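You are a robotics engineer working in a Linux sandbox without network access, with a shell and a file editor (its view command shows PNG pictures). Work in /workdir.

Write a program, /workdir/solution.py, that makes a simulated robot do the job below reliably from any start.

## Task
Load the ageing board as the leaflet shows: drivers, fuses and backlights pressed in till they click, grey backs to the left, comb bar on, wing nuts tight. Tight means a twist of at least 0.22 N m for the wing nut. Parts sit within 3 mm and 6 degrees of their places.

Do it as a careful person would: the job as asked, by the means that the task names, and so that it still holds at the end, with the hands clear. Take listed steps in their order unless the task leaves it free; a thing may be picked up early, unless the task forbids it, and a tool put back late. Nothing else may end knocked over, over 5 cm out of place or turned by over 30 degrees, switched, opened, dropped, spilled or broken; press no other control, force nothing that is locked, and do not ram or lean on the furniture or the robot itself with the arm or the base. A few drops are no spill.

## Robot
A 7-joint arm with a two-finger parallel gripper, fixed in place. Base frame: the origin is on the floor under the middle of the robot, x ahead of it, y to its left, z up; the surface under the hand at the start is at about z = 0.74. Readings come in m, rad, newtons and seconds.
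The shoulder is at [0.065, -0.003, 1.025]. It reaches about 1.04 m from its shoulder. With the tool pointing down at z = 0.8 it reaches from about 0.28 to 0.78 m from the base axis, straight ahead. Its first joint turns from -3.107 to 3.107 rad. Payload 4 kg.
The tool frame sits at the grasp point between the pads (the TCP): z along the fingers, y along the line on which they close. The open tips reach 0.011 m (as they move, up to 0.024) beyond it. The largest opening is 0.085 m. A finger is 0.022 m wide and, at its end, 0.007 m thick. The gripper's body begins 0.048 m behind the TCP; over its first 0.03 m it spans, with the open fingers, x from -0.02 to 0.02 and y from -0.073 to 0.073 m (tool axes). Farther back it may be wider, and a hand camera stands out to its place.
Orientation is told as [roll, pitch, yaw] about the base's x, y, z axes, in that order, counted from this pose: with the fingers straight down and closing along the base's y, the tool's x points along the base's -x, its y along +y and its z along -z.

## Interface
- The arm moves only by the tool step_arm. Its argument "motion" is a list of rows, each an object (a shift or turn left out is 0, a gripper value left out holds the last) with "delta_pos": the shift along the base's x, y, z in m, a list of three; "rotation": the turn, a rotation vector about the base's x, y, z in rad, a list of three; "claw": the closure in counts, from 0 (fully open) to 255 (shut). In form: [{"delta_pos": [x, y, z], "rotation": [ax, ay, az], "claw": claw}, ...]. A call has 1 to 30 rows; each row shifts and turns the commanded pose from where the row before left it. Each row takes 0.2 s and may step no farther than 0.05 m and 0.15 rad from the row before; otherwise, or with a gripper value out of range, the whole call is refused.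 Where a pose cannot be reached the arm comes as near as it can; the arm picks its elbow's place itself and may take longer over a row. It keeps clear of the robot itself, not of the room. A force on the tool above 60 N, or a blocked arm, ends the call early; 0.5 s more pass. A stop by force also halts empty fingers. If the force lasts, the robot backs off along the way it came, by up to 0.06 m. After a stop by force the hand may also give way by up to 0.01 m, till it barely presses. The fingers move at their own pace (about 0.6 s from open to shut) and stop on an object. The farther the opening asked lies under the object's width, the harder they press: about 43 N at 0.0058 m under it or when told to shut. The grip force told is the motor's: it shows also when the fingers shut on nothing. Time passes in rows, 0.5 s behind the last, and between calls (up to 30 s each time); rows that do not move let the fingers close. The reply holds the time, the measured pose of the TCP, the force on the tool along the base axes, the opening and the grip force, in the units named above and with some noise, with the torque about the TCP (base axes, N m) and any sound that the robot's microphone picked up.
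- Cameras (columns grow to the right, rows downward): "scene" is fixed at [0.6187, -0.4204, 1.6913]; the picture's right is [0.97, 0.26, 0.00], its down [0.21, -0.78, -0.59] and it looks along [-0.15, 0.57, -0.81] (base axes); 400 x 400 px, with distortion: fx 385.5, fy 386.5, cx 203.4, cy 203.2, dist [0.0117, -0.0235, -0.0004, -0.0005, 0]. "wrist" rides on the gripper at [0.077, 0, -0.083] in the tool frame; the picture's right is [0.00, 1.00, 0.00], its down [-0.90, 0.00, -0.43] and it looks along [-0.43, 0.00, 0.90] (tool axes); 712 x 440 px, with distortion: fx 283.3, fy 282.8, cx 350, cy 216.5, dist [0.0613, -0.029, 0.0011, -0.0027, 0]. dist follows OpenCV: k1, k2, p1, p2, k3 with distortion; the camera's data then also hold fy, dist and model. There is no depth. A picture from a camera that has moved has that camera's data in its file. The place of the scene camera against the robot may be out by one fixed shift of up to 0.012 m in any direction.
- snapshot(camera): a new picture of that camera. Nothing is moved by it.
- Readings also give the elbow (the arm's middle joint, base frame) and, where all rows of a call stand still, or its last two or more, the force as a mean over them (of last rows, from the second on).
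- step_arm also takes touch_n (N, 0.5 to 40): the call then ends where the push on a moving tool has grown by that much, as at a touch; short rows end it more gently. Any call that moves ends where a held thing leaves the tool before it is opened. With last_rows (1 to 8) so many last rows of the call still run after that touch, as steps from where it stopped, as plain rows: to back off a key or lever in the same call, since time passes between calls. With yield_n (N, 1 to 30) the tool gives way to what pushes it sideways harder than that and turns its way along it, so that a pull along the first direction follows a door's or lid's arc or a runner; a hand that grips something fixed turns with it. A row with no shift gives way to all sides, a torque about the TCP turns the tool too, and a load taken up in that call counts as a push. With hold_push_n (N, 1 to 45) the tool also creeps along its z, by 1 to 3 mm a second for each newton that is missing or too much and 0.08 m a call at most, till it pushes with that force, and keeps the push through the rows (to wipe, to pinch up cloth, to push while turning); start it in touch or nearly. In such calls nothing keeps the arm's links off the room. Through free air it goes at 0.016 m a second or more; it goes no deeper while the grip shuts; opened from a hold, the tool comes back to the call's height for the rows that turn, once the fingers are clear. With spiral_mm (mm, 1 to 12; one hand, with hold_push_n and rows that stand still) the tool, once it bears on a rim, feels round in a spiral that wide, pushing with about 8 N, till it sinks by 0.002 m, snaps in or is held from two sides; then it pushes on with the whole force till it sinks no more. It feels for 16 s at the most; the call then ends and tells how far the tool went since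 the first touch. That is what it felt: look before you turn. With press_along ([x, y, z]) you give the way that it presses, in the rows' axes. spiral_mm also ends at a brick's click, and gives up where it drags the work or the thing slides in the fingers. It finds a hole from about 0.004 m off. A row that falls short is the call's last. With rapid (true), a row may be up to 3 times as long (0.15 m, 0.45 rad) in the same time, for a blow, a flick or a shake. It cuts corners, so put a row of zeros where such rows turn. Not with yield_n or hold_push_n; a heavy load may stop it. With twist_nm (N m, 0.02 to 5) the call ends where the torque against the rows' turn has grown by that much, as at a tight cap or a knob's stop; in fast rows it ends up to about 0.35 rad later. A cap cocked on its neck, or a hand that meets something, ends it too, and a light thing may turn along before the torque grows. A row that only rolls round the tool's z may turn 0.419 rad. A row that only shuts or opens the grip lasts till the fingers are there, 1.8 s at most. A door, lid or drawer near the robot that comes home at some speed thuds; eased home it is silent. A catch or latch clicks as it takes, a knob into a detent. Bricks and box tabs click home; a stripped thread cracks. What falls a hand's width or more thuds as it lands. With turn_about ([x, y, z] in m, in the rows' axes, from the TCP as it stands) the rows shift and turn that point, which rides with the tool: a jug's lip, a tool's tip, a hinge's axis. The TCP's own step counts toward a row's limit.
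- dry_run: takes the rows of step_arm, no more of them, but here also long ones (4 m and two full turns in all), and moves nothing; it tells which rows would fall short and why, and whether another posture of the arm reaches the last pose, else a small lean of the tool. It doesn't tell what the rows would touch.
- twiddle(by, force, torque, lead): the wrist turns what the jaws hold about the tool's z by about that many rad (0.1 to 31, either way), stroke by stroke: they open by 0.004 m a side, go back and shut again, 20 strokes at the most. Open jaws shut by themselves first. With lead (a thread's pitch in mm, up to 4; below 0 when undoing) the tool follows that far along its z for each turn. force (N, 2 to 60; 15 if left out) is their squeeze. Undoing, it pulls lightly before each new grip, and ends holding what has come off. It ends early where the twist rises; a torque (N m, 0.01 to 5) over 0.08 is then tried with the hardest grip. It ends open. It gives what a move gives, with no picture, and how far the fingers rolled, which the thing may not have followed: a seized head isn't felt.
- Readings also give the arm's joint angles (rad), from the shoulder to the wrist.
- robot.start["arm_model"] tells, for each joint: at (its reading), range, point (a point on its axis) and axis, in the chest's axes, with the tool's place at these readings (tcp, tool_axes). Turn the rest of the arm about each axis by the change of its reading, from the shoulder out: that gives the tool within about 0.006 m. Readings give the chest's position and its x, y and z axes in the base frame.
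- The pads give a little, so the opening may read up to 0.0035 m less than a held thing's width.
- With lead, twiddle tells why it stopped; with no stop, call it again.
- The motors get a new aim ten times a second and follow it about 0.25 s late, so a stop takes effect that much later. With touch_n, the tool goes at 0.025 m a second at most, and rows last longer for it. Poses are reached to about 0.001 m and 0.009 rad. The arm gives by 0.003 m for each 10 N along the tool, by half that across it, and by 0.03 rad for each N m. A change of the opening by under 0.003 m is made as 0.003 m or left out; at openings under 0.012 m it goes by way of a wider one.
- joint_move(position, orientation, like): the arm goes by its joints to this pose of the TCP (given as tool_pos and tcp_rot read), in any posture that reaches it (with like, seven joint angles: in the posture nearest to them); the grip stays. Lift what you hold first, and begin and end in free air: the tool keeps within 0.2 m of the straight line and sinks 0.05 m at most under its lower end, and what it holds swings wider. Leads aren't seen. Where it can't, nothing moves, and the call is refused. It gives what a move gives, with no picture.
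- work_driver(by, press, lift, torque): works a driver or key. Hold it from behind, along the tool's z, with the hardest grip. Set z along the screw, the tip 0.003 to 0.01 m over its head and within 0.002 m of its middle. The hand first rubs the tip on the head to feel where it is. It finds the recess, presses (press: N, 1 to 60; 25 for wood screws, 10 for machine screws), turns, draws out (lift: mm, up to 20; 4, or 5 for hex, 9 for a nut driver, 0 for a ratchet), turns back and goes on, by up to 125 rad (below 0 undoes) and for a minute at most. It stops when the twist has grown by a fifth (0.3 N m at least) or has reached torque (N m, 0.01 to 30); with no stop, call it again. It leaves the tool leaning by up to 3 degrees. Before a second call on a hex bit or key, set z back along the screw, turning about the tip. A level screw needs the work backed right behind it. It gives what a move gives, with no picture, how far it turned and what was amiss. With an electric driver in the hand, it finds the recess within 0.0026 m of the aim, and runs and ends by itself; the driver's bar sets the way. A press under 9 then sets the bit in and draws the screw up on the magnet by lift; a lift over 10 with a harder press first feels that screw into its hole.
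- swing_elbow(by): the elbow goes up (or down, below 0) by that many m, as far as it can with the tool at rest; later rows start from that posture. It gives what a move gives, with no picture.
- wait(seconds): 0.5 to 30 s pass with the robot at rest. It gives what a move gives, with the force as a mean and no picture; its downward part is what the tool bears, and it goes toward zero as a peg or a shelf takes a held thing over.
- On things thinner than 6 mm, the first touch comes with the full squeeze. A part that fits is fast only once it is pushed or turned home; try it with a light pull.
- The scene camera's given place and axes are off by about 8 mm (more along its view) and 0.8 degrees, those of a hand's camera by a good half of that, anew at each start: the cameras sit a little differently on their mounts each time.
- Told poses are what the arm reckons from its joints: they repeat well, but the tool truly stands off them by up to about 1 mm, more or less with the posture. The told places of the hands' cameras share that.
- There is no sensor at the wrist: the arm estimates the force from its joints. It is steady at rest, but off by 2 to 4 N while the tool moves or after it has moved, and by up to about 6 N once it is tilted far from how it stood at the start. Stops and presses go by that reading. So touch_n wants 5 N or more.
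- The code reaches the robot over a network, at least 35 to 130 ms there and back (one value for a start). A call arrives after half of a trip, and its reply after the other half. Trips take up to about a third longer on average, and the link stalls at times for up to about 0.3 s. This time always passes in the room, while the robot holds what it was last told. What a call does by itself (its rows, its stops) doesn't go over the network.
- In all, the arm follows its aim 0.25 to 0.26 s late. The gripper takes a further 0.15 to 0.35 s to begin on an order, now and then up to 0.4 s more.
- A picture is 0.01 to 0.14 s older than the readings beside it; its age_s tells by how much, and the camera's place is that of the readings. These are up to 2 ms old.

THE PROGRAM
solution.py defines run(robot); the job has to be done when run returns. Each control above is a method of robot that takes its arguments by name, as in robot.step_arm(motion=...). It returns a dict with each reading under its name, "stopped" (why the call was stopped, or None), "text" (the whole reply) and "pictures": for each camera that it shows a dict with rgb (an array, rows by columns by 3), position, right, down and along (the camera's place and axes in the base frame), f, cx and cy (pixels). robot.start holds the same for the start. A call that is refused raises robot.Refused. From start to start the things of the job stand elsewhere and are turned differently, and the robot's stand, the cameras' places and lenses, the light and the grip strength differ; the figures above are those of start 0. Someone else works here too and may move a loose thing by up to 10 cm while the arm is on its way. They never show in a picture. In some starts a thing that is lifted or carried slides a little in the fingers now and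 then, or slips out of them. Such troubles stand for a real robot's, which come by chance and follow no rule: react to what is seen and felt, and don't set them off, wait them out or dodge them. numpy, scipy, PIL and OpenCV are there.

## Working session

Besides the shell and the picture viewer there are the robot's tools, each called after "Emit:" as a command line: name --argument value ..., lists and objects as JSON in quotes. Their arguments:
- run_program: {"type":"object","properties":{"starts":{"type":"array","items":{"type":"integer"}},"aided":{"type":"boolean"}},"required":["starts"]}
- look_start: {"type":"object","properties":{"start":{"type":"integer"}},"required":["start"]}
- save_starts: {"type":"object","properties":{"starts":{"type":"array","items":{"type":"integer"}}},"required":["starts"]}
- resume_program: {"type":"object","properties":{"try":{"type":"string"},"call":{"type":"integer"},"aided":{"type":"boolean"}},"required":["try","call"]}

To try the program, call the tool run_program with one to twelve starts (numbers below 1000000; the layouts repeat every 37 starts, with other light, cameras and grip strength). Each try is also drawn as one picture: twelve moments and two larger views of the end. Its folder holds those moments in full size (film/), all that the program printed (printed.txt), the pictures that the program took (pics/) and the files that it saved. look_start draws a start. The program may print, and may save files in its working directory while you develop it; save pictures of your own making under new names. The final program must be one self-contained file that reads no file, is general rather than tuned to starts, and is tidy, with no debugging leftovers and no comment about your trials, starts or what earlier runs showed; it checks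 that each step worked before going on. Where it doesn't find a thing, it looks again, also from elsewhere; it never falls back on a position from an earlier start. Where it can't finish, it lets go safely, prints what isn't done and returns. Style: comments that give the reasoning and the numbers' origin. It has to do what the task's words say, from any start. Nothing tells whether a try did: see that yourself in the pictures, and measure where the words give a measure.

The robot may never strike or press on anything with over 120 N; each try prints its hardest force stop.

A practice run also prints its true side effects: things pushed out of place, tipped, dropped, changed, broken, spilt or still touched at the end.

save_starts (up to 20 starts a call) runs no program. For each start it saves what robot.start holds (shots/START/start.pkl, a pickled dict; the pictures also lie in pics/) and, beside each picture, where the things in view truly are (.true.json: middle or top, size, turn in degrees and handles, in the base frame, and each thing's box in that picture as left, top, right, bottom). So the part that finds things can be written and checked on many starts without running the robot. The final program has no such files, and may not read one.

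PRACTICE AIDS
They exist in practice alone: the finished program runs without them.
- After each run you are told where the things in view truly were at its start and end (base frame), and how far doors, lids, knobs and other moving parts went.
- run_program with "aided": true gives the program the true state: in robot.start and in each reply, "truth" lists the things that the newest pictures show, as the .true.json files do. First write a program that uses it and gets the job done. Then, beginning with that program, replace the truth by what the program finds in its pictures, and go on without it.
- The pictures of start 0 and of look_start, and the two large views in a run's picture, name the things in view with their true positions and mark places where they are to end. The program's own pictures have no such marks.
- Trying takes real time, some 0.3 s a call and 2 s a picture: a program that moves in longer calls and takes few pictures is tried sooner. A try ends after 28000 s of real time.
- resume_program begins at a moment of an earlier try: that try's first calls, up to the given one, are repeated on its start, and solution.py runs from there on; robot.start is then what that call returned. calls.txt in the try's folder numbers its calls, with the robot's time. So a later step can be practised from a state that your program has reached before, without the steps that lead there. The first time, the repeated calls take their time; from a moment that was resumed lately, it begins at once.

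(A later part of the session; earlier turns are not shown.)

```bash
cd /workdir && ls && wc -l src/*.py
```

```text
__pycache__
dump.py
exp
lg.sh
mk.sh
old
pics
runs
shots
solution.py
src
start0
up.py
v
  183 src/10_geom.py
  184 src/20_fit.py
  238 src/30_arm.py
  134 src/40_things.py
  284 src/50_bench.py
  176 src/60_plan.py
  189 src/70_eyes.py
  180 src/80_job.py
 1568 total
```

```bash
cd /workdir && cat src/0*.py src/10_geom.py src/20_fit.py
```

```text
import functools
import itertools
from collections import namedtuple

import cv2
import numpy as np
from scipy.spatial import ConvexHull
from scipy.spatial.transform import Rotation

MM = 1e-3
DEG = np.pi / 180
EX, EY, UP = np.eye(3)


class Trouble(Exception):
    """A step did not come out as it should."""


class Lost(Trouble):
    """A part is not where it should be. `place` is where it was last known to be."""

    def __init__(self, part, place):
        super().__init__(f"the {part.kind.name} is not where it should be")
        self.place = place


# ---------------------------------------------------------------- geometry

def turn(vector):
    """The rotation matrix of a rotation vector."""
    return cv2.Rodrigues(np.asarray(vector, float))[0]


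def turn_between(a, b):
    """The rotation vector (base axes) that takes orientation a to orientation b."""
    return Rotation.from_matrix(b @ a.T).as_rotvec()


def turn_onto(a, b):
    """The smallest rotation vector that takes direction a to direction b."""
    across = np.cross(a, b)
    return unit(across) * np.arctan2(np.linalg.norm(across), a @ b)


def unit(v):
    return np.asarray(v, float) / (np.linalg.norm(v) + 1e-12)


def level(v):
    """The horizontal unit vector under v."""
    return unit([v[0], v[1], 0.0])


def heading(angle):
    return np.array([np.cos(angle), np.sin(angle), 0.0])


def bearing(v):
    return float(np.arctan2(v[1], v[0]))


def span(v):
    """The horizontal length of v, or of each row of v."""
    return np.linalg.norm(np.asarray(v)[..., :2], axis=-1)


def wrap(angle):
    return (angle + np.pi) % (2 * np.pi) - np.pi


def mm(*lengths):
    return np.array(lengths, float) * MM


class Pose:
    """A rigid frame: origin p and axes R (columns). pose(x) maps points out of the frame."""

    def __init__(self, p=(0, 0, 0), R=np.eye(3)):
        self.p, self.R = np.array(p, float), np.array(R, float)
        self.x, self.y, self.z = self.R.T

    def __call__(self, points):
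        return np.asarray(points, float) @ self.R.T + self.p

    def __matmul__(self, other):
        return Pose(self(other.p), self.R @ other.R)

    def inv(self):
        return Pose(-self.R.T @ self.p, self.R.T)

    def shifted(self, d):
        return Pose(self.p + d, self.R)

    def raised(self, height):
        return self.shifted(UP * height)

    def nudged(self, x):
        """Shifted by x[:3] and turned by x[3:6] about its origin, both in the outer axes."""
        return Pose(self.p + x[:3], turn(x[3:6]) @ self.R)

    def turned(self, vector, about):
        R = turn(vector)
        return Pose(about + R @ (self.p - about), R @ self.R)

    @property
    def tilt(self):
        return np.arccos(np.clip(self.z[2], -1, 1))


def flat_pose(p, yaw=0.0):
    return Pose(p, turn(UP * yaw))


def pose_with(R, local, point):
    """The pose with axes R whose own point `local` lies at `point`."""
    return Pose(point - R @ local, R)


def box(xs, ys, zs):
    """The corners of a box whose limits are given in mm."""
    return mm(*itertools.product(xs, ys, zs))


def rod(x, y, zs, radius):
    """The corners of an upright 24-sided prism that stands for a cylinder (mm)."""
    return mm(*[(x + radius * np.cos(a), y + radius * np.sin(a), z) for z in zs for a in np.arange(24) * np.pi / 12])


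class Boxes:
    """Oriented boxes, as arrays of their middles, axes and half sizes."""

    def __init__(self, p, R, half):
        self.p, self.R, self.half = p, R, half

    @staticmethod
    def around(*solids):
        """One box along the frame's axes round each list of corners."""
        low, high = (np.array([f(s, axis=0) for s in solids]).reshape(-1, 3) for f in (np.min, np.max))
        return Boxes((low + high) / 2, np.tile(np.eye(3), (len(solids), 1, 1)), (high - low) / 2)

    @staticmethod
    def join(sets):
        sets = [Boxes.around(), *sets]
        return Boxes(*(np.concatenate([getattr(s, name) for s in sets]) for name in ("p", "R", "half")))

    def __add__(self, other):
        return Boxes.join([self, other])

    def __getitem__(self, index):
        return Boxes(self.p[index], self.R[index], self.half[index])

    def at(self, pose):
        return Boxes(pose(self.p), pose.R @ self.R, self.half)

    def grown(self, margin):
        return Boxes(self.p, self.R, self.half + margin)

    def extent(self):
        """Half sizes along the outer axes."""
        return np.einsum("nij,nj->ni", np.abs(self.R), self.half)

    def corners(self):
        signs = np.array(list(itertools.product((-1, 1), repeat=3)))
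        return self.p[:, None] + np.einsum("nij,nkj->nki", self.R, signs * self.half[:, None])

    def planes(self):
        """For each box six rows (normal, offset); inside, normal . point + offset < 0 for all."""
        normals = np.concatenate([self.R, -self.R], axis=2).transpose(0, 2, 1)
        offsets = -np.einsum("nki,ni->nk", normals, self.p) - np.tile(self.half, 2)
        return list(np.concatenate([normals, offsets[..., None]], axis=2))

    def holds(self, points):
        local = np.einsum("nij,mni->mnj", self.R, points[:, None] - self.p)
        return (np.abs(local) < self.half).all(2).any(1)

    def meets(self, other):
        """Whether any two boxes of the two sets overlap (separating axis test)."""
        i, j = np.nonzero((np.abs(self.p[:, None] - other.p) < self.extent()[:, None] + other.extent()).all(2))
        A, B = self.R[i].transpose(0, 2, 1), other.R[j].transpose(0, 2, 1)
        axes = np.concatenate([A, B, np.cross(A[:, :, None], B[:, None]).reshape(-1, 9, 3)], axis=1)
        apart = np.abs(axes @ (self.p[i] - other.p[j])[..., None])
        room = np.abs(axes @ self.R[i]) @ self.half[i, :, None] + np.abs(axes @ other.R[j]) @ other.half[j, :, None]
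        return bool((apart <= room + 1e-9).all(1).any())


# ---------------------------------------------------------------- pictures and model fitting

class View:
    """One picture, freed of lens distortion, with its camera and the hand's boxes at that time."""

    def __init__(self, picture, hand, gain, mount):
        self.f = np.array([picture["f"], picture.get("fy", picture["f"])], float)
        self.c = np.array([picture["cx"], picture["cy"]], float)
        rgb = np.asarray(picture["rgb"], np.float32)[:, :, :3] * np.float32(gain)
        self.shape = rgb.shape[:2]
        K = np.array([[self.f[0], 0, self.c[0]], [0, self.f[1], self.c[1]], [0, 0, 1]])
        maps = cv2.initUndistortRectifyMap(K, np.array(picture.get("dist", np.zeros(5)), float), None, K,
                                           self.shape[::-1], cv2.CV_32FC1)
        self.rgb = cv2.GaussianBlur(cv2.remap(rgb, *maps, cv2.INTER_CUBIC, borderMode=cv2.BORDER_REPLICATE),
                                    (0, 0), 0.6)
        self.filled = cv2.remap(np.ones(self.shape, np.uint8), *maps, cv2.INTER_NEAREST)
        axes = np.column_stack([picture["right"], picture["down"], picture["along"]])
        self.told = Pose(picture["position"], Rotation.from_matrix(axes).as_matrix())
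        self.pose, self.hand = self.told @ mount, hand

    def lens(self, points):
        """Pixels of points in the camera's frame."""
        return points[..., :2] / np.maximum(points[..., 2:], 1e-3) * self.f + self.c

    def pixels(self, points):
        return self.lens(self.pose.inv()(points))

    def sample(self, px, image, how=cv2.INTER_LINEAR):
        """The image's values at a table of pixels; 0 outside the picture."""
        px = np.clip(px, -9, 9999).astype(np.float32)
        return cv2.remap(image, px[..., 0], px[..., 1], how)

    def sees(self, px):
        return self.sample(px[None], self.filled, cv2.INTER_NEAREST)[0] > 0

    def paint(self, image, solids, value, rim=0):
        """Fills the outline of each convex solid with `value`, and 2 px either side of it with `rim`."""
        for corners in solids:
            seen = self.pose.inv()(corners)
            front, back = seen[seen[:, 2] > 0.01], seen[seen[:, 2] <= 0.01]
            if len(front):
                cuts = [a + (b - a) * (a[2] - 0.01) / (a[2] - b[2]) for a in front for b in back]
                hull = cv2.convexHull(np.rint(self.lens(np.vstack([front, *cuts]))).astype(np.int32))
                cv2.fillConvexPoly(image, hull, value)
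                cv2.polylines(image, [hull], True, rim, 4)


# What tells a solid from its surroundings: weights on red, green and blue whose sum is higher
# inside. ANY takes whatever change of colour is the strongest, LINE a thin bright line.
DARK, GREENER, REDDER = np.array([[-0.25, -0.5, -0.25], [-0.5, 1, -0.5], [1, -1, 0]])
PALER, LINE, ANY = np.array([[0.6, 0.2, 0.2], [0.4, 0.3, 0.3], [0, 0, 0]])


class Model:
    """The edges of a thing, made from convex solids given as (corners, contrast)."""

    def __init__(self, solids):
        edges, self.planes = [], []
        for corners, contrast in solids:
            hull = ConvexHull(corners)
            normals = hull.equations[:, :3]
            # Shrunk a little, so that a solid does not hide its own edges.
            self.planes.append(np.unique(hull.equations.round(6), axis=0) + [0, 0, 0, 0.15 * MM])
            for face, k in np.ndindex(*hull.neighbors.shape):
                other = hull.neighbors[face, k]
                if face < other and normals[face] @ normals[other] < 0.999:
                    a, b = corners[np.delete(hull.simplices[face], k)]
                    if (b - a) @ np.cross(normals[face], normals[other]) < 0:
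                        a, b = b, a         # anticlockwise round the first face
                    edges.append((a, b - a, normals[face], normals[other], contrast))
        self.start, self.run, self.first, self.second, self.contrast = map(np.array, zip(*edges))
        # Sharp edges between two faces in view show too, but with no known sign.
        self.crease = ((self.first * self.second).sum(1) < 0.3) & ~self.contrast.any(1)

    def outline(self, view, pose, screens, spacing):
        """Points on the edges that the view shows, with their directions and contrasts."""
        eye = pose.inv()(view.pose.p)
        first, second = (((eye - self.start) * normals).sum(1) > 0 for normals in (self.first, self.second))
        shown = np.nonzero((first != second) | (first & self.crease))[0]
        sight = self.start[shown] + self.run[shown] / 2 - eye
        lengths = np.linalg.norm(np.cross(self.run[shown], sight), axis=1) / (sight ** 2).sum(1) * view.f[0]
        ends = np.cumsum(lengths)
        at = np.arange(spacing / 2, ends[-1], spacing)
        k = np.searchsorted(ends, at)
        share, edge = 1 - (ends[k] - at) / lengths[k], shown[k]
        points = self.start[edge] + share[:, None] * self.run[edge]
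        # Blur rounds a corner, so the last 1.5 px of a long edge are left out.
        keep = (np.minimum(share, 1 - share) * lengths[k] > 1.5) | (lengths[k] < 8)
        keep &= ~blocked(eye, points, self.planes)
        keep &= ~blocked(view.pose.p, pose(points), (view.hand + screens).planes())
        run = self.run[edge] * np.where(first[edge], 1, -1)[:, None]
        return points[keep], run[keep], self.contrast[edge[keep]]


def blocked(eye, points, solids):
    """Which points are hidden from the eye by convex solids, each given by its planes."""
    if not solids:
        return np.zeros(len(points), bool)
    planes, starts = np.vstack(solids), np.cumsum([0] + [len(s) for s in solids[:-1]])
    rate = (points - eye) @ planes[:, :3].T + 1e-12
    cut = -(planes[:, :3] @ eye + planes[:, 3]) / rate
    enters = np.maximum.reduceat(np.where(rate < 0, cut, -np.inf), starts, axis=1)
    leaves = np.minimum.reduceat(np.where(rate > 0, cut, np.inf), starts, axis=1)
    return ((enters < leaves) & (enters > 0) & (enters < 1)).any(1)


def find_edges(view, model, pose, screens, reach, spacing):
    """Looks up to `reach` px across the model's outline for the edge that belongs there.

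    Returns the outline points where one was found, with their normals and the edges' pixels,
    and the number of outline points in view.
    """
    points, run, weights = model.outline(view, pose, screens, spacing)
    px = view.pixels(pose(points))
    along = view.pixels(pose(points + 1e-3 * run)) - px
    along /= np.linalg.norm(along, axis=1, keepdims=True) + 1e-12
    normal = np.column_stack([-along[:, 1], along[:, 0]])
    ok = view.sees(px + (reach + 2) * normal) & view.sees(px - (reach + 2) * normal) if len(px) else []
    points, weights, px, along, normal = (a[ok] for a in (points, weights, px, along, normal))
    if not len(px):
        return (points, normal, px), 0
    steps = np.arange(-reach - 2, reach + 2.01, 0.5)
    across = px[:, None] + steps[None, :, None] * normal[:, None]
    colour = np.mean([view.sample(across + s * along[:, None], view.rgb) for s in (-1, 0, 1)], axis=0)
    drop = (colour[:, 2:-6] + colour[:, 3:-5] - colour[:, 5:-3] - colour[:, 6:-2]) / 3
    ridge = colour[:, 4:-4] - (colour[:, 1:-7] + colour[:, 7:-1]) / 2
    score = np.einsum("nsc,nc->ns", np.where((weights == LINE).all(1)[:, None, None], ridge, drop), weights)
    score = np.where(weights.any(1)[:, None], score, np.linalg.norm(drop, axis=2) / np.sqrt(2))
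    steps = steps[4:-4]
    peak = np.zeros_like(score)
    peak[:, 1:-1] = score[:, 1:-1] * ((score[:, 1:-1] >= score[:, :-2]) & (score[:, 1:-1] > score[:, 2:]))
    # Of several edges the nearer one wins, unless the other is much the stronger.
    best = np.clip(np.argmax(np.sqrt(np.maximum(peak, 0)) * (1 - 0.5 * (steps / reach) ** 2), axis=1),
                   1, len(steps) - 2)
    n = np.arange(len(px))
    before, top, after = score[n, best - 1], score[n, best], score[n, best + 1]
    offset = steps[best] + 0.25 * np.clip((before - after) / np.minimum(before - 2 * top + after, -1e-6), -1, 1)
    ok = peak[n, best] > 4      # grey levels per px; the grain stays under 3
    return (points[ok], normal[ok], (px + offset[:, None] * normal)[ok]), len(px)


def fit(views, model, place, sigma, reaches, screens=Boxes.around(), spacing=3.0):
    """Fits the numbers x of place(x, k), the model's pose for view k, to the pictures' edges.

    sigma is how far each number is expected to lie from 0; `screens` may hide the model.
    Returns x and the share of the visible outline that ends within 1 px of an edge.
    """
    sigma = np.asarray(sigma, float)
    x, share = np.zeros(len(sigma)), 0.0
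    for reach in reaches:
        found = [find_edges(v, model, place(x, k), screens, reach, spacing) for k, v in enumerate(views)]

        def misses(x):
            return np.concatenate([((views[k].pixels(place(x, k)(points)) - edge) * normal).sum(1)
                                   for k, ((points, normal, edge), _) in enumerate(found)])

        miss = misses(x)
        if len(miss) < 8:
            return x, 0.0
        slope = np.column_stack([(misses(x + d) - miss) / 0.01 for d in np.diag(sigma * 0.01)])
        step = np.zeros(len(x))
        for scale in np.geomspace(reach / 2, max(reach / 8, 0.4), 6):
            # Cauchy weights drop edges that belong to something else. Neighbouring points
            # share their errors, so each counts as if good to 1 px only.
            weight = 1 / (1 + ((miss + slope @ step) / scale) ** 2)
            step = -np.linalg.solve(slope.T @ (slope * weight[:, None]) + np.eye(len(x)),
                                    slope.T @ (miss * weight) + x / sigma)
        x = x + step * sigma
        share = (np.abs(miss + slope @ step) < 1).sum() / sum(n for _, n in found)
    return x, share


def fit_pose(views, model, guess, shift, swing, reaches, pivot=np.zeros(3), axes=np.eye(3), **options):
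    """Fits a model's pose. It is expected within `shift` (mm) of the guess along the given axes,
    and within `swing` (degrees) about them, turning on the model's point `pivot`."""
    about = guess(pivot)

    def place(x, _=None):
        return guess.turned(axes @ x[3:], about).shifted(axes @ x[:3])

    x, share = fit(views, model, place, np.concatenate([mm(*shift), np.multiply(swing, DEG)]), reaches, **options)
    return place(x), sharecat: 'src/0*.py': No such file or directory
```

```bash
cd /workdir && cat src/30_arm.py src/40_things.py
```

```text
# ---------------------------------------------------------------- the arm

TOOL_DOWN = np.diag([-1.0, 1.0, -1.0])      # the tool's axes at roll = pitch = yaw = 0
FULL_OPEN = 0.0853
WRIST = 0.31                                # from the TCP back to where the wrist bends (arm_model)
CAMERA = np.array([0.077, 0.0, -0.083])     # the hand camera's place in the tool frame


def tip_reach(width):
    """How far the finger tips stand beyond the TCP. The fingers swing on 57.5 mm links, which
    gives the stated 11 mm when open and 24 mm when shut."""
    return np.sqrt(0.0575 ** 2 - (width / 2 - 0.0056) ** 2) - 0.033


@functools.lru_cache(maxsize=256)
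def hand_boxes(width):
    """The hand in the tool frame: pads, two steps for the slanting links behind each, the upper
    links; then the gripper's body, the wrist, the camera, and the arm's own camera housing."""
    y, tip = width / 2 / MM, tip_reach(width) / MM
    fingers = [box((-x, x), (s * (y + inner), s * (y + outer)), (back, front)) for s in (-1, 1)
               for x, inner, outer, back, front in ((11, 0, 7.5, tip - 38, tip), (13.5, 3, 16, tip - 26, tip - 16),
                                                    (13.5, 3, 25, tip - 38, tip - 26), (20, 1, 34, -48, tip - 38))]
    return Boxes.around(*fingers, box((-20, 20), (-73, 73), (-78, -48)), box((-50, 50), (-50, 50), (-360, -76)),
                        box((40, 105), (-28, 28), (-112, -57)), box((40, 86), (-45, 45), (-190, -135)))


def hand_axes(side, lean=0.0):
    """Tool axes with the camera on the level side `side`; lean > 0 swings the fingers that way."""
    x = level(side)
    y = np.cross(-UP, x)
    return turn(y * lean) @ np.column_stack([x, y, -UP])


def stance(pose):
    """The yaw and lean of hand_axes that come nearest to the pose, and the turn left over."""
    side = level(np.cross(pose.y, -UP))
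    lean = np.arctan2(pose.z @ side, -pose.z[2])
    return bearing(side), lean, hand_axes(side, lean).T @ pose.R


def sweep(a, b, step=0.03, swing=0.12):
    """Poses on the way from a to b. The wrist goes round the base on an arc, and the hand yaws
    the way round that keeps its camera from passing the robot's side, where the last joint ends."""
    ends = []
    for pose in (a, b):
        yaw, lean, rest = stance(pose)
        wrist = pose.p - WRIST * pose.z
        ends.append([span(wrist), bearing(wrist), pose.p[2], wrap(yaw - bearing(wrist)), lean,
                     *Rotation.from_matrix(rest).as_rotvec()])

    def poses(count):
        for radius, out, z, yaw, lean, *rest in np.linspace(*ends, count + 1):
            R = hand_axes(heading(out + yaw), lean) @ turn(rest)
            yield Pose([*(radius * heading(out) + WRIST * R[:, 2])[:2], z], R)

    trial = list(poses(10))
    pace = max(max(np.linalg.norm(q.p - p.p) / step, np.linalg.norm(turn_between(p.R, q.R)) / swing)
               for p, q in zip(trial, trial[1:]))
    return list(poses(int(10 * pace) + 1))


class Kinematics:
    """The arm's joints, from the model that the robot gives at the start."""

    def __init__(self, start):
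        model = start["arm_model"]
        chest = Pose(start["chest position"], np.array(start["chest axes"]).T)
        self.zero = np.array(model["at"])
        self.low, self.high = np.array(model["range"]).T
        self.points, self.axes = chest(model["point"]), np.array(model["axis"]) @ chest.R.T
        self.tool = chest @ Pose(model["tcp"], np.array(model["tool_axes"]).T)

    def forward(self, q):
        """The tool's pose, and a point on each joint's axis with that axis."""
        R, p = np.eye(3), np.zeros(3)
        points, axes = np.empty((7, 3)), np.empty((7, 3))
        for k in range(7):
            points[k], axes[k] = R @ self.points[k] + p, R @ self.axes[k]
            R = R @ turn(self.axes[k] * (q[k] - self.zero[k]))
            p = points[k] - R @ self.points[k]
        return Pose(p, R) @ self.tool, points, axes

    def solve(self, goal, seed, margin=0.12):
        """Joint angles near `seed` that reach the goal with the elbow up, or None."""
        q = np.array(seed, float)
        low, high = self.low + margin, self.high - margin
        low[3] += 0.25          # a nearly straight elbow cannot follow small corrections
        for _ in range(40):
            tool, points, axes = self.forward(q)
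            miss = np.concatenate([goal.p - tool.p, 0.3 * cv2.Rodrigues(goal.R @ tool.R.T)[0][:, 0]])
            J = np.vstack([np.cross(axes, tool.p - points).T, 0.3 * axes.T])
            over = np.clip(q, low, high) - q
            pull = np.where(over != 0, 0.3, 0.0)
            pull[2] += 2e-5     # the third joint swings the elbow out, and is best left at 0
            want = np.where(over != 0, over, -q)
            step = np.linalg.solve(J.T @ J + np.diag(pull + 2e-4), J.T @ miss + pull * want)
            q += step * min(1, 0.4 / (np.abs(step).max() + 1e-9))
            if np.abs(step).max() < 4e-3:
                break
        ok = np.linalg.norm(miss) < 2e-3 and np.abs(over).max() < 0.03 and abs(q[2]) < 1.1
        return q if ok else None

    def posture(self, goal):
        """The elbow-up posture that reaches the goal, or None. It is found by leaning the hand
        over from straight down, so that the wrist never has to flip."""
        yaw, lean, rest = stance(goal)
        wrist = goal.p - WRIST * goal.z
        if not 0.24 < np.linalg.norm(wrist - self.points[1]) < 0.73:    # upper arm 0.42, forearm 0.314
            return None
        q = np.array([bearing(wrist), 0.5, 0, 1.5, 0, 1.1, 0])
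        tool, _, axes = self.forward(q)
        q[6] = np.arctan2(np.cross(tool.x, heading(yaw)) @ axes[6], tool.x @ heading(yaw))
        for share in np.linspace(0, 1, 1 + int(np.ceil(abs(lean) / 0.2))) if abs(lean) > 0.01 else (1.0,):
            R = hand_axes(heading(yaw), share * lean) @ rest
            q = self.solve(Pose(wrist + WRIST * R[:, 2], R), q)
            if q is None:
                return None
        return q

    def forearm(self, q):
        """A box round the arm from the elbow to the wrist."""
        elbow, wrist = self.forward(q)[1][[3, 5]]
        length = np.linalg.norm(wrist - elbow) / MM
        return Boxes.around(box((-50, 50), (-50, 50), (0, length))).at(Pose(elbow, turn(turn_onto(UP, wrist - elbow))))

    @staticmethod
    def strain(q):
        """Grows as the elbow swings out or straightens and as the wrist nears its limits."""
        return (q[2] ** 2 + 0.05 * (q[4] ** 2 + q[6] ** 2) + 2 * max(abs(q[6]) - 2.4, 0)
                + 2 * max(abs(q[5]) - 1.7, 0) + 2 * max(0.7 - q[3], 0) + 2 * max(q[3] - 2.25, 0))


class Arm:
    """Moves by poses instead of rows, and keeps the last readings and the sounds heard.

    The arm follows its commanded pose with a dead band of 1 mm and 0.009 rad. Rows are counted
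    from that commanded pose, so it is tracked here as `aim`; counting from the measured pose
    would add the dead band twice.
    """

    STILL = {"delta_pos": [0.0, 0.0, 0.0]}
    GIVE = 0.46 * MM        # how far the aim lies past the tool for each newton of a downward push

    def __init__(self, robot):
        self.robot, self.reply = robot, robot.start
        self.kinematics = Kinematics(robot.start)
        self.aim, self.sounds = self.pose, ""

    @property
    def pose(self):
        return Pose(self.reply["tool_pos"],
                    Rotation.from_euler("xyz", self.reply["tcp_rot"]).as_matrix() @ TOOL_DOWN)

    @property
    def width(self):
        return self.reply["width"]

    @property
    def force(self):
        return np.array(self.reply.get("mean force", self.reply["contact_force"]))

    def call(self, name, **arguments):
        try:
            self.reply = getattr(self.robot, name)(**arguments)
        except self.robot.Refused as refusal:
            raise Trouble(f"{name} was refused: {refusal}") from None
        self.sounds += str(self.reply.get("heard", ""))
        return self.reply["stopped"]

    def rows(self, rows, **options):
        """Runs rows in as many calls as they need. Returns why it stopped early, or None."""
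        for k in range(0, len(rows), 30):
            for row in rows[k:k + 30]:
                self.aim = self.aim.nudged(row.get("delta_pos", [0.0] * 3) + row.get("rotation", [0.0] * 3))
            stopped = self.call("step_arm", motion=rows[k:k + 30], **options)
            if stopped:
                return stopped
        return None

    def path(self, poses, step=0.048, swing=0.148):
        """Rows from the commanded pose through the given poses in straight lines."""
        rows, last = [], self.aim
        for pose in poses:
            shift, rotation = pose.p - last.p, turn_between(last.R, pose.R)
            n = int(max(np.linalg.norm(shift) / step, np.linalg.norm(rotation) / swing)) + 1
            rows += [{"delta_pos": (shift / n).tolist(), "rotation": (rotation / n).tolist()}] * n
            last = pose
        return rows

    def move(self, *poses, step=0.048, opening=None):
        """A move through free air."""
        rows = self.path(poses, step)
        if opening is not None:
            rows[0] = dict(rows[0], claw=self.claw(opening))
        stopped = self.rows(rows)
        off = np.concatenate([self.pose.p - self.aim.p, turn_between(self.aim.R, self.pose.R)])
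        if stopped:
            self.aim = self.pose
            raise Trouble(f"a move was stopped: {stopped}")
        # Beyond the dead band the commanded pose is not where it was thought to be.
        if np.linalg.norm(off[:3]) > 2.5 * MM or np.linalg.norm(off[3:]) > 0.025:
            self.aim = self.pose
        else:
            self.aim = self.aim.nudged(0.2 * off)

    def lower(self, z, touch):
        """Goes straight down to the height z, or till it meets `touch` newtons. Returns by how
        much it stayed above z."""
        if self.rows(self.path([self.aim.raised(z - self.aim.p[2])], 4 * MM), touch_n=touch):
            self.aim = self.aim.raised(self.pose.p[2] - self.aim.p[2])
        return self.pose.p[2] - z

    def press(self, force, **options):
        """Pushes straight down for a second."""
        self.rows([self.STILL] * 5, hold_push_n=force, press_along=[0.0, 0.0, -1.0], **options)
        base = self.pose if options else self.aim
        self.aim = base.raised(self.pose.p[2] - self.GIVE * self.force[2] - base.p[2])

    def ease_off(self):
        """Takes the push away without pulling. Up to 4 N may be the reading's own error."""
        for _ in range(3):
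            if self.force[2] > 4:
                self.rows(self.path([self.aim.raised(self.GIVE * (self.force[2] - 2))], 6 * MM) + [self.STILL] * 2)

    def joint_move(self, pose):
        angles = Rotation.from_matrix(pose.R @ TOOL_DOWN).as_euler("xyz")
        self.call("joint_move", position=pose.p.tolist(), orientation=angles.tolist(),
                  like=self.kinematics.posture(pose).tolist())
        self.aim = self.pose

    @staticmethod
    def claw(opening):
        return int(np.clip(round((FULL_OPEN - opening) * 3000), 0, 255))    # 3 counts to the mm

    def grip(self, opening):
        self.rows([{"claw": self.claw(opening)}, self.STILL])


# ---------------------------------------------------------------- the things of the job
# All sizes are in mm, measured in the hand camera's pictures by fitting these same models.
# A fixture's frame lies in the middle of its top, with x to the right and y away from the robot.

COLOURS = ("white", "green", "orange")      # the leaflet's order
ZONES = (-78, 0, 78)
CARD_SOCKETS = [x + dx for x in ZONES for dx in (-26, 0, 26)]
STUDS = (-140, 140)
BOARD_HEIGHT, PLATE_HEIGHT = 21.5, 4        # of the tops over the table
SOCKET_HEIGHT, STUD_HEIGHT = 10, 106


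def centred(x, y, half_x, half_y, zs):
    return box((x - half_x, x + half_x), (y - half_y, y + half_y), zs)


class Fixture:
    """A thing that stays put: its model, the box it stands on, and the boxes of what stands on that."""

    def __init__(self, marks, base, fittings):
        self.model, self.base, self.fittings = Model(marks), Boxes.around(base), Boxes.around(*fittings)


SOCKETS = ([centred(x - 17, -37, 11.3, 3.15, (0, SOCKET_HEIGHT)) for x in ZONES]
           + [centred(x + 19, -37, 10.5, 2.85, (0, SOCKET_HEIGHT)) for x in ZONES]
           + [centred(x, 23, 4.1, 13.3, (0, SOCKET_HEIGHT)) for x in CARD_SOCKETS])
STRIPES = [centred(x, -9.1, 37, 3.1, (-0.02, 0)) for x in ZONES]
PRINT = centred(0, 0, 150, 60, (-0.02, 0))
BOARD = Fixture([(s, DARK) for s in SOCKETS] + [(PRINT, GREENER)]
                + [(centred(x, -5, 37.25, 50.9, (-0.02, 0)), LINE) for x in ZONES],
                centred(0, 0, 159, 65, (-BOARD_HEIGHT, 0)),
                SOCKETS + [rod(x, 18, (0, STUD_HEIGHT), 4) for x in STUDS]
                + [centred(x, 0, 10, 40, (-BOARD_HEIGHT, -15)) for x in (-166, 166)])      # its feet

PLATE_TOP, RACK_TOP = centred(0, 0, 87.85, 107.3, (-PLATE_HEIGHT, 0)), centred(0, 0, 97.8, 111.8, (-PLATE_HEIGHT, 0))
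FUSE_HOLDERS, TUBE_PLACES = [(x, -30.6) for x in (-55, 0, 55)], [(x, 74.4) for x in (-40, 40)]
CARD_HOLDERS = list(itertools.product((65, 0, -65), (-75, 0, 75)))
PLATE = Fixture([(PLATE_TOP, REDDER)], PLATE_TOP,
                [centred(x, y, 11.8, 3.7, (0, 10)) for x in (-55, 0, 55) for y in (18, -30.6)]
                + [rod(x, -77.5, (0, 5), 3.5) for x in (-40, 40)]                           # pegs
                + [rod(x, y, (0, 2), 4) for x in (-80, 80) for y in (-99, 99)])             # screws
RACK = Fixture([(RACK_TOP, REDDER)], RACK_TOP,
               [centred(x, y, 5.2, 22.7, (0, 24.5)) for x, y in CARD_HOLDERS]
               + [rod(x, y, (0, 2), 4) for x in (-90, 90) for y in (-104, 104)])

# The leaflet is an A3 panel that leans back by 30 degrees on a flat foot. Its frame lies on the
# table under the middle of its lower edge.
PANEL = Boxes.around(box((-211, 211), (0, 300), (-6, 0))).at(Pose(mm(0, 0, 5), turn(EX * 60 * DEG)))
LEAFLET = Model([(PANEL.corners()[0], PALER)])
LEAFLET_BOXES = PANEL + Boxes.around(box((-211, 211), (0, 200), (0, 6)))


class Kind:
    """A kind of part. Its frame has the origin under its foot, z up as it is fitted, x its long way.

    grips: (axis to close along, width, point to hold, how far the pads may reach past that point).
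    rests: the turns from upright (rotation vectors in degrees) in which it can lie on a flat top.
    twins: the number of turns about z that leave it the same.
    slant: how far from its z the hand may point when it is fitted, in degrees.
    """

    def __init__(self, name, solids, grips, rests, twins, slant):
        self.name, self.slant = name, slant * DEG
        self.model, self.boxes = Model([(s, ANY) for s in solids]), Boxes.around(*solids)
        self.corners = np.vstack(solids)
        self.middle = (self.corners.min(0) + self.corners.max(0)) / 2
        self.radius = np.linalg.norm(self.corners - self.middle, axis=1).max()
        self.grips = [(axis, width * MM, mm(*point), bite * MM) for axis, width, point, bite in grips]
        self.rests = [turn(np.multiply(r, DEG)) for r in rests]
        self.lies = self.rests + [np.eye(3)] * ((0, 0, 0) not in rests)       # a holder keeps it upright
        self.twins = [flat_pose((0, 0, 0), a) for a in np.arange(twins) * 2 * np.pi / twins]

    def resting(self, R, point):
        """The pose with axes R that has its middle over `point` and its lowest corner level with it."""
        return pose_with(R, self.middle, point - UP * ((self.corners - self.middle) @ R[2]).min())


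WING = [(8.1, 2.4), (12.15, 3.3), (18.8, 13.1), (17.6, 20.2), (12.3, 20.2), (6.9, 11.65)]
DRIVER = Kind("driver", [centred(0, 0, 11.8, 6.75, (8.1, 29.8)), centred(0, 0, 8, 0.6, (0, 8.1))],
              [(EX, 24, (0, 0, 20), 9), (EY, 14, (0, 0, 20), 9), (UP, 30, (0, 0, 15), 6)],
              [(90, 0, 0), (0, 90, 0), (180, 0, 0)], twins=2, slant=60)
FUSE = Kind("fuse", [centred(0, 0, 9.5, 2.5, (7, 20)), centred(0, 0, 7.3, 0.4, (0, 7))],
            [(EY, 5, (0, 0, 15.5), 5.5), (EX, 19, (0, 0, 14.5), 4)],
            [(90, 0, 0), (0, 90, 0), (180, 0, 0)], twins=2, slant=60)
# A backlight's grey back is on its +y side; its tab is 5 mm off the middle, so it has no twin.
CARD = Kind("backlight", [centred(0, 0, 19, 1.5, (8, 85)), centred(5, 0, 10, 0.6, (0, 8))],
            [(EX, 38, (0, 0, 76), 8), (EY, 3, (0, 0, 76), 7)],
            [(90, 0, 0), (-90, 0, 0)], twins=1, slant=75)
TUBE = Kind("spacer tube", [rod(0, 0, (0, 82), 9)], [(EX, 18, (0, 0, 72), 8)],
            [(0, 0, 0), (90, 0, 0)], twins=12, slant=75)
BAR = Kind("comb bar", [centred(0, 0, 153, 12, (0, 14))], [(EY, 24, (0, 0, 10.5), 3.5)],
           [(0, 0, 0)], twins=2, slant=25)
NUT = Kind("wing nut", [rod(0, 0, (0, 10.4), 8)] + [mm(*[(s * x, y, z) for x, z in WING for y in (-2, 2)])
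                                                     for s in (-1, 1)],
           [(EX, 37.6, (0, 0, 13.5), 8)],
           [(0, 0, 0), (90, 0, 0), (121.4, 0, 0), (180, 0, 0)], twins=2, slant=3)


class Part:
    """One part. Its pose is None while its place is not known, and while it is in the hand."""

    def __init__(self, kind, colour, pose=None):
        self.kind, self.colour, self.pose = kind, colour, pose
        self.fitted = False
        self.measured = False       # in depth, by several pictures; else its holder gave the pose

    @property
    def middle(self):
        return self.pose(self.kind.middle)


class Slot:
    """A place on the board: the pose of the part that is home there, and the height (mm) of the
    socket or stud at which the part's foot first meets it."""

    def __init__(self, name, kind, colour, place, mouth, yaw=0.0):
        self.name, self.kind, self.colour = name, kind, colour
        self.pose, self.depth = flat_pose(mm(*place), yaw), (mouth - place[2]) * MM


def leaflet_steps(zone_colours):
    """The slots in the leaflet's order. In each zone the driver is on the left and the fuse on the
    right; a backlight turned by 90 degrees has its grey back to the left."""
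    zones = [(colour, ZONES[zone_colours.index(colour)]) for colour in COLOURS]
    ends = list(zip(("left", "right"), STUDS))
    return ([Slot(f"{c} driver", DRIVER, c, (x - 17, -38, 2), SOCKET_HEIGHT) for c, x in zones]
            + [Slot(f"fuse of the {c} zone", FUSE, "purple", (x + 19, -38, 3), SOCKET_HEIGHT) for c, x in zones]
            + [Slot(f"{c} backlight {k + 1}", CARD, c, (x + 26 * (k - 1), 18, 2), SOCKET_HEIGHT, 90 * DEG)
               for c, x in zones for k in range(3)]
            + [Slot(f"{end} spacer tube", TUBE, "white", (x, 18, 0), STUD_HEIGHT) for end, x in ends]
            + [Slot("comb bar", BAR, "blue", (0, 18, 82), STUD_HEIGHT)]
            + [Slot(f"{end} wing nut", NUT, "white", (x, 18, 96), STUD_HEIGHT) for end, x in ends])
```

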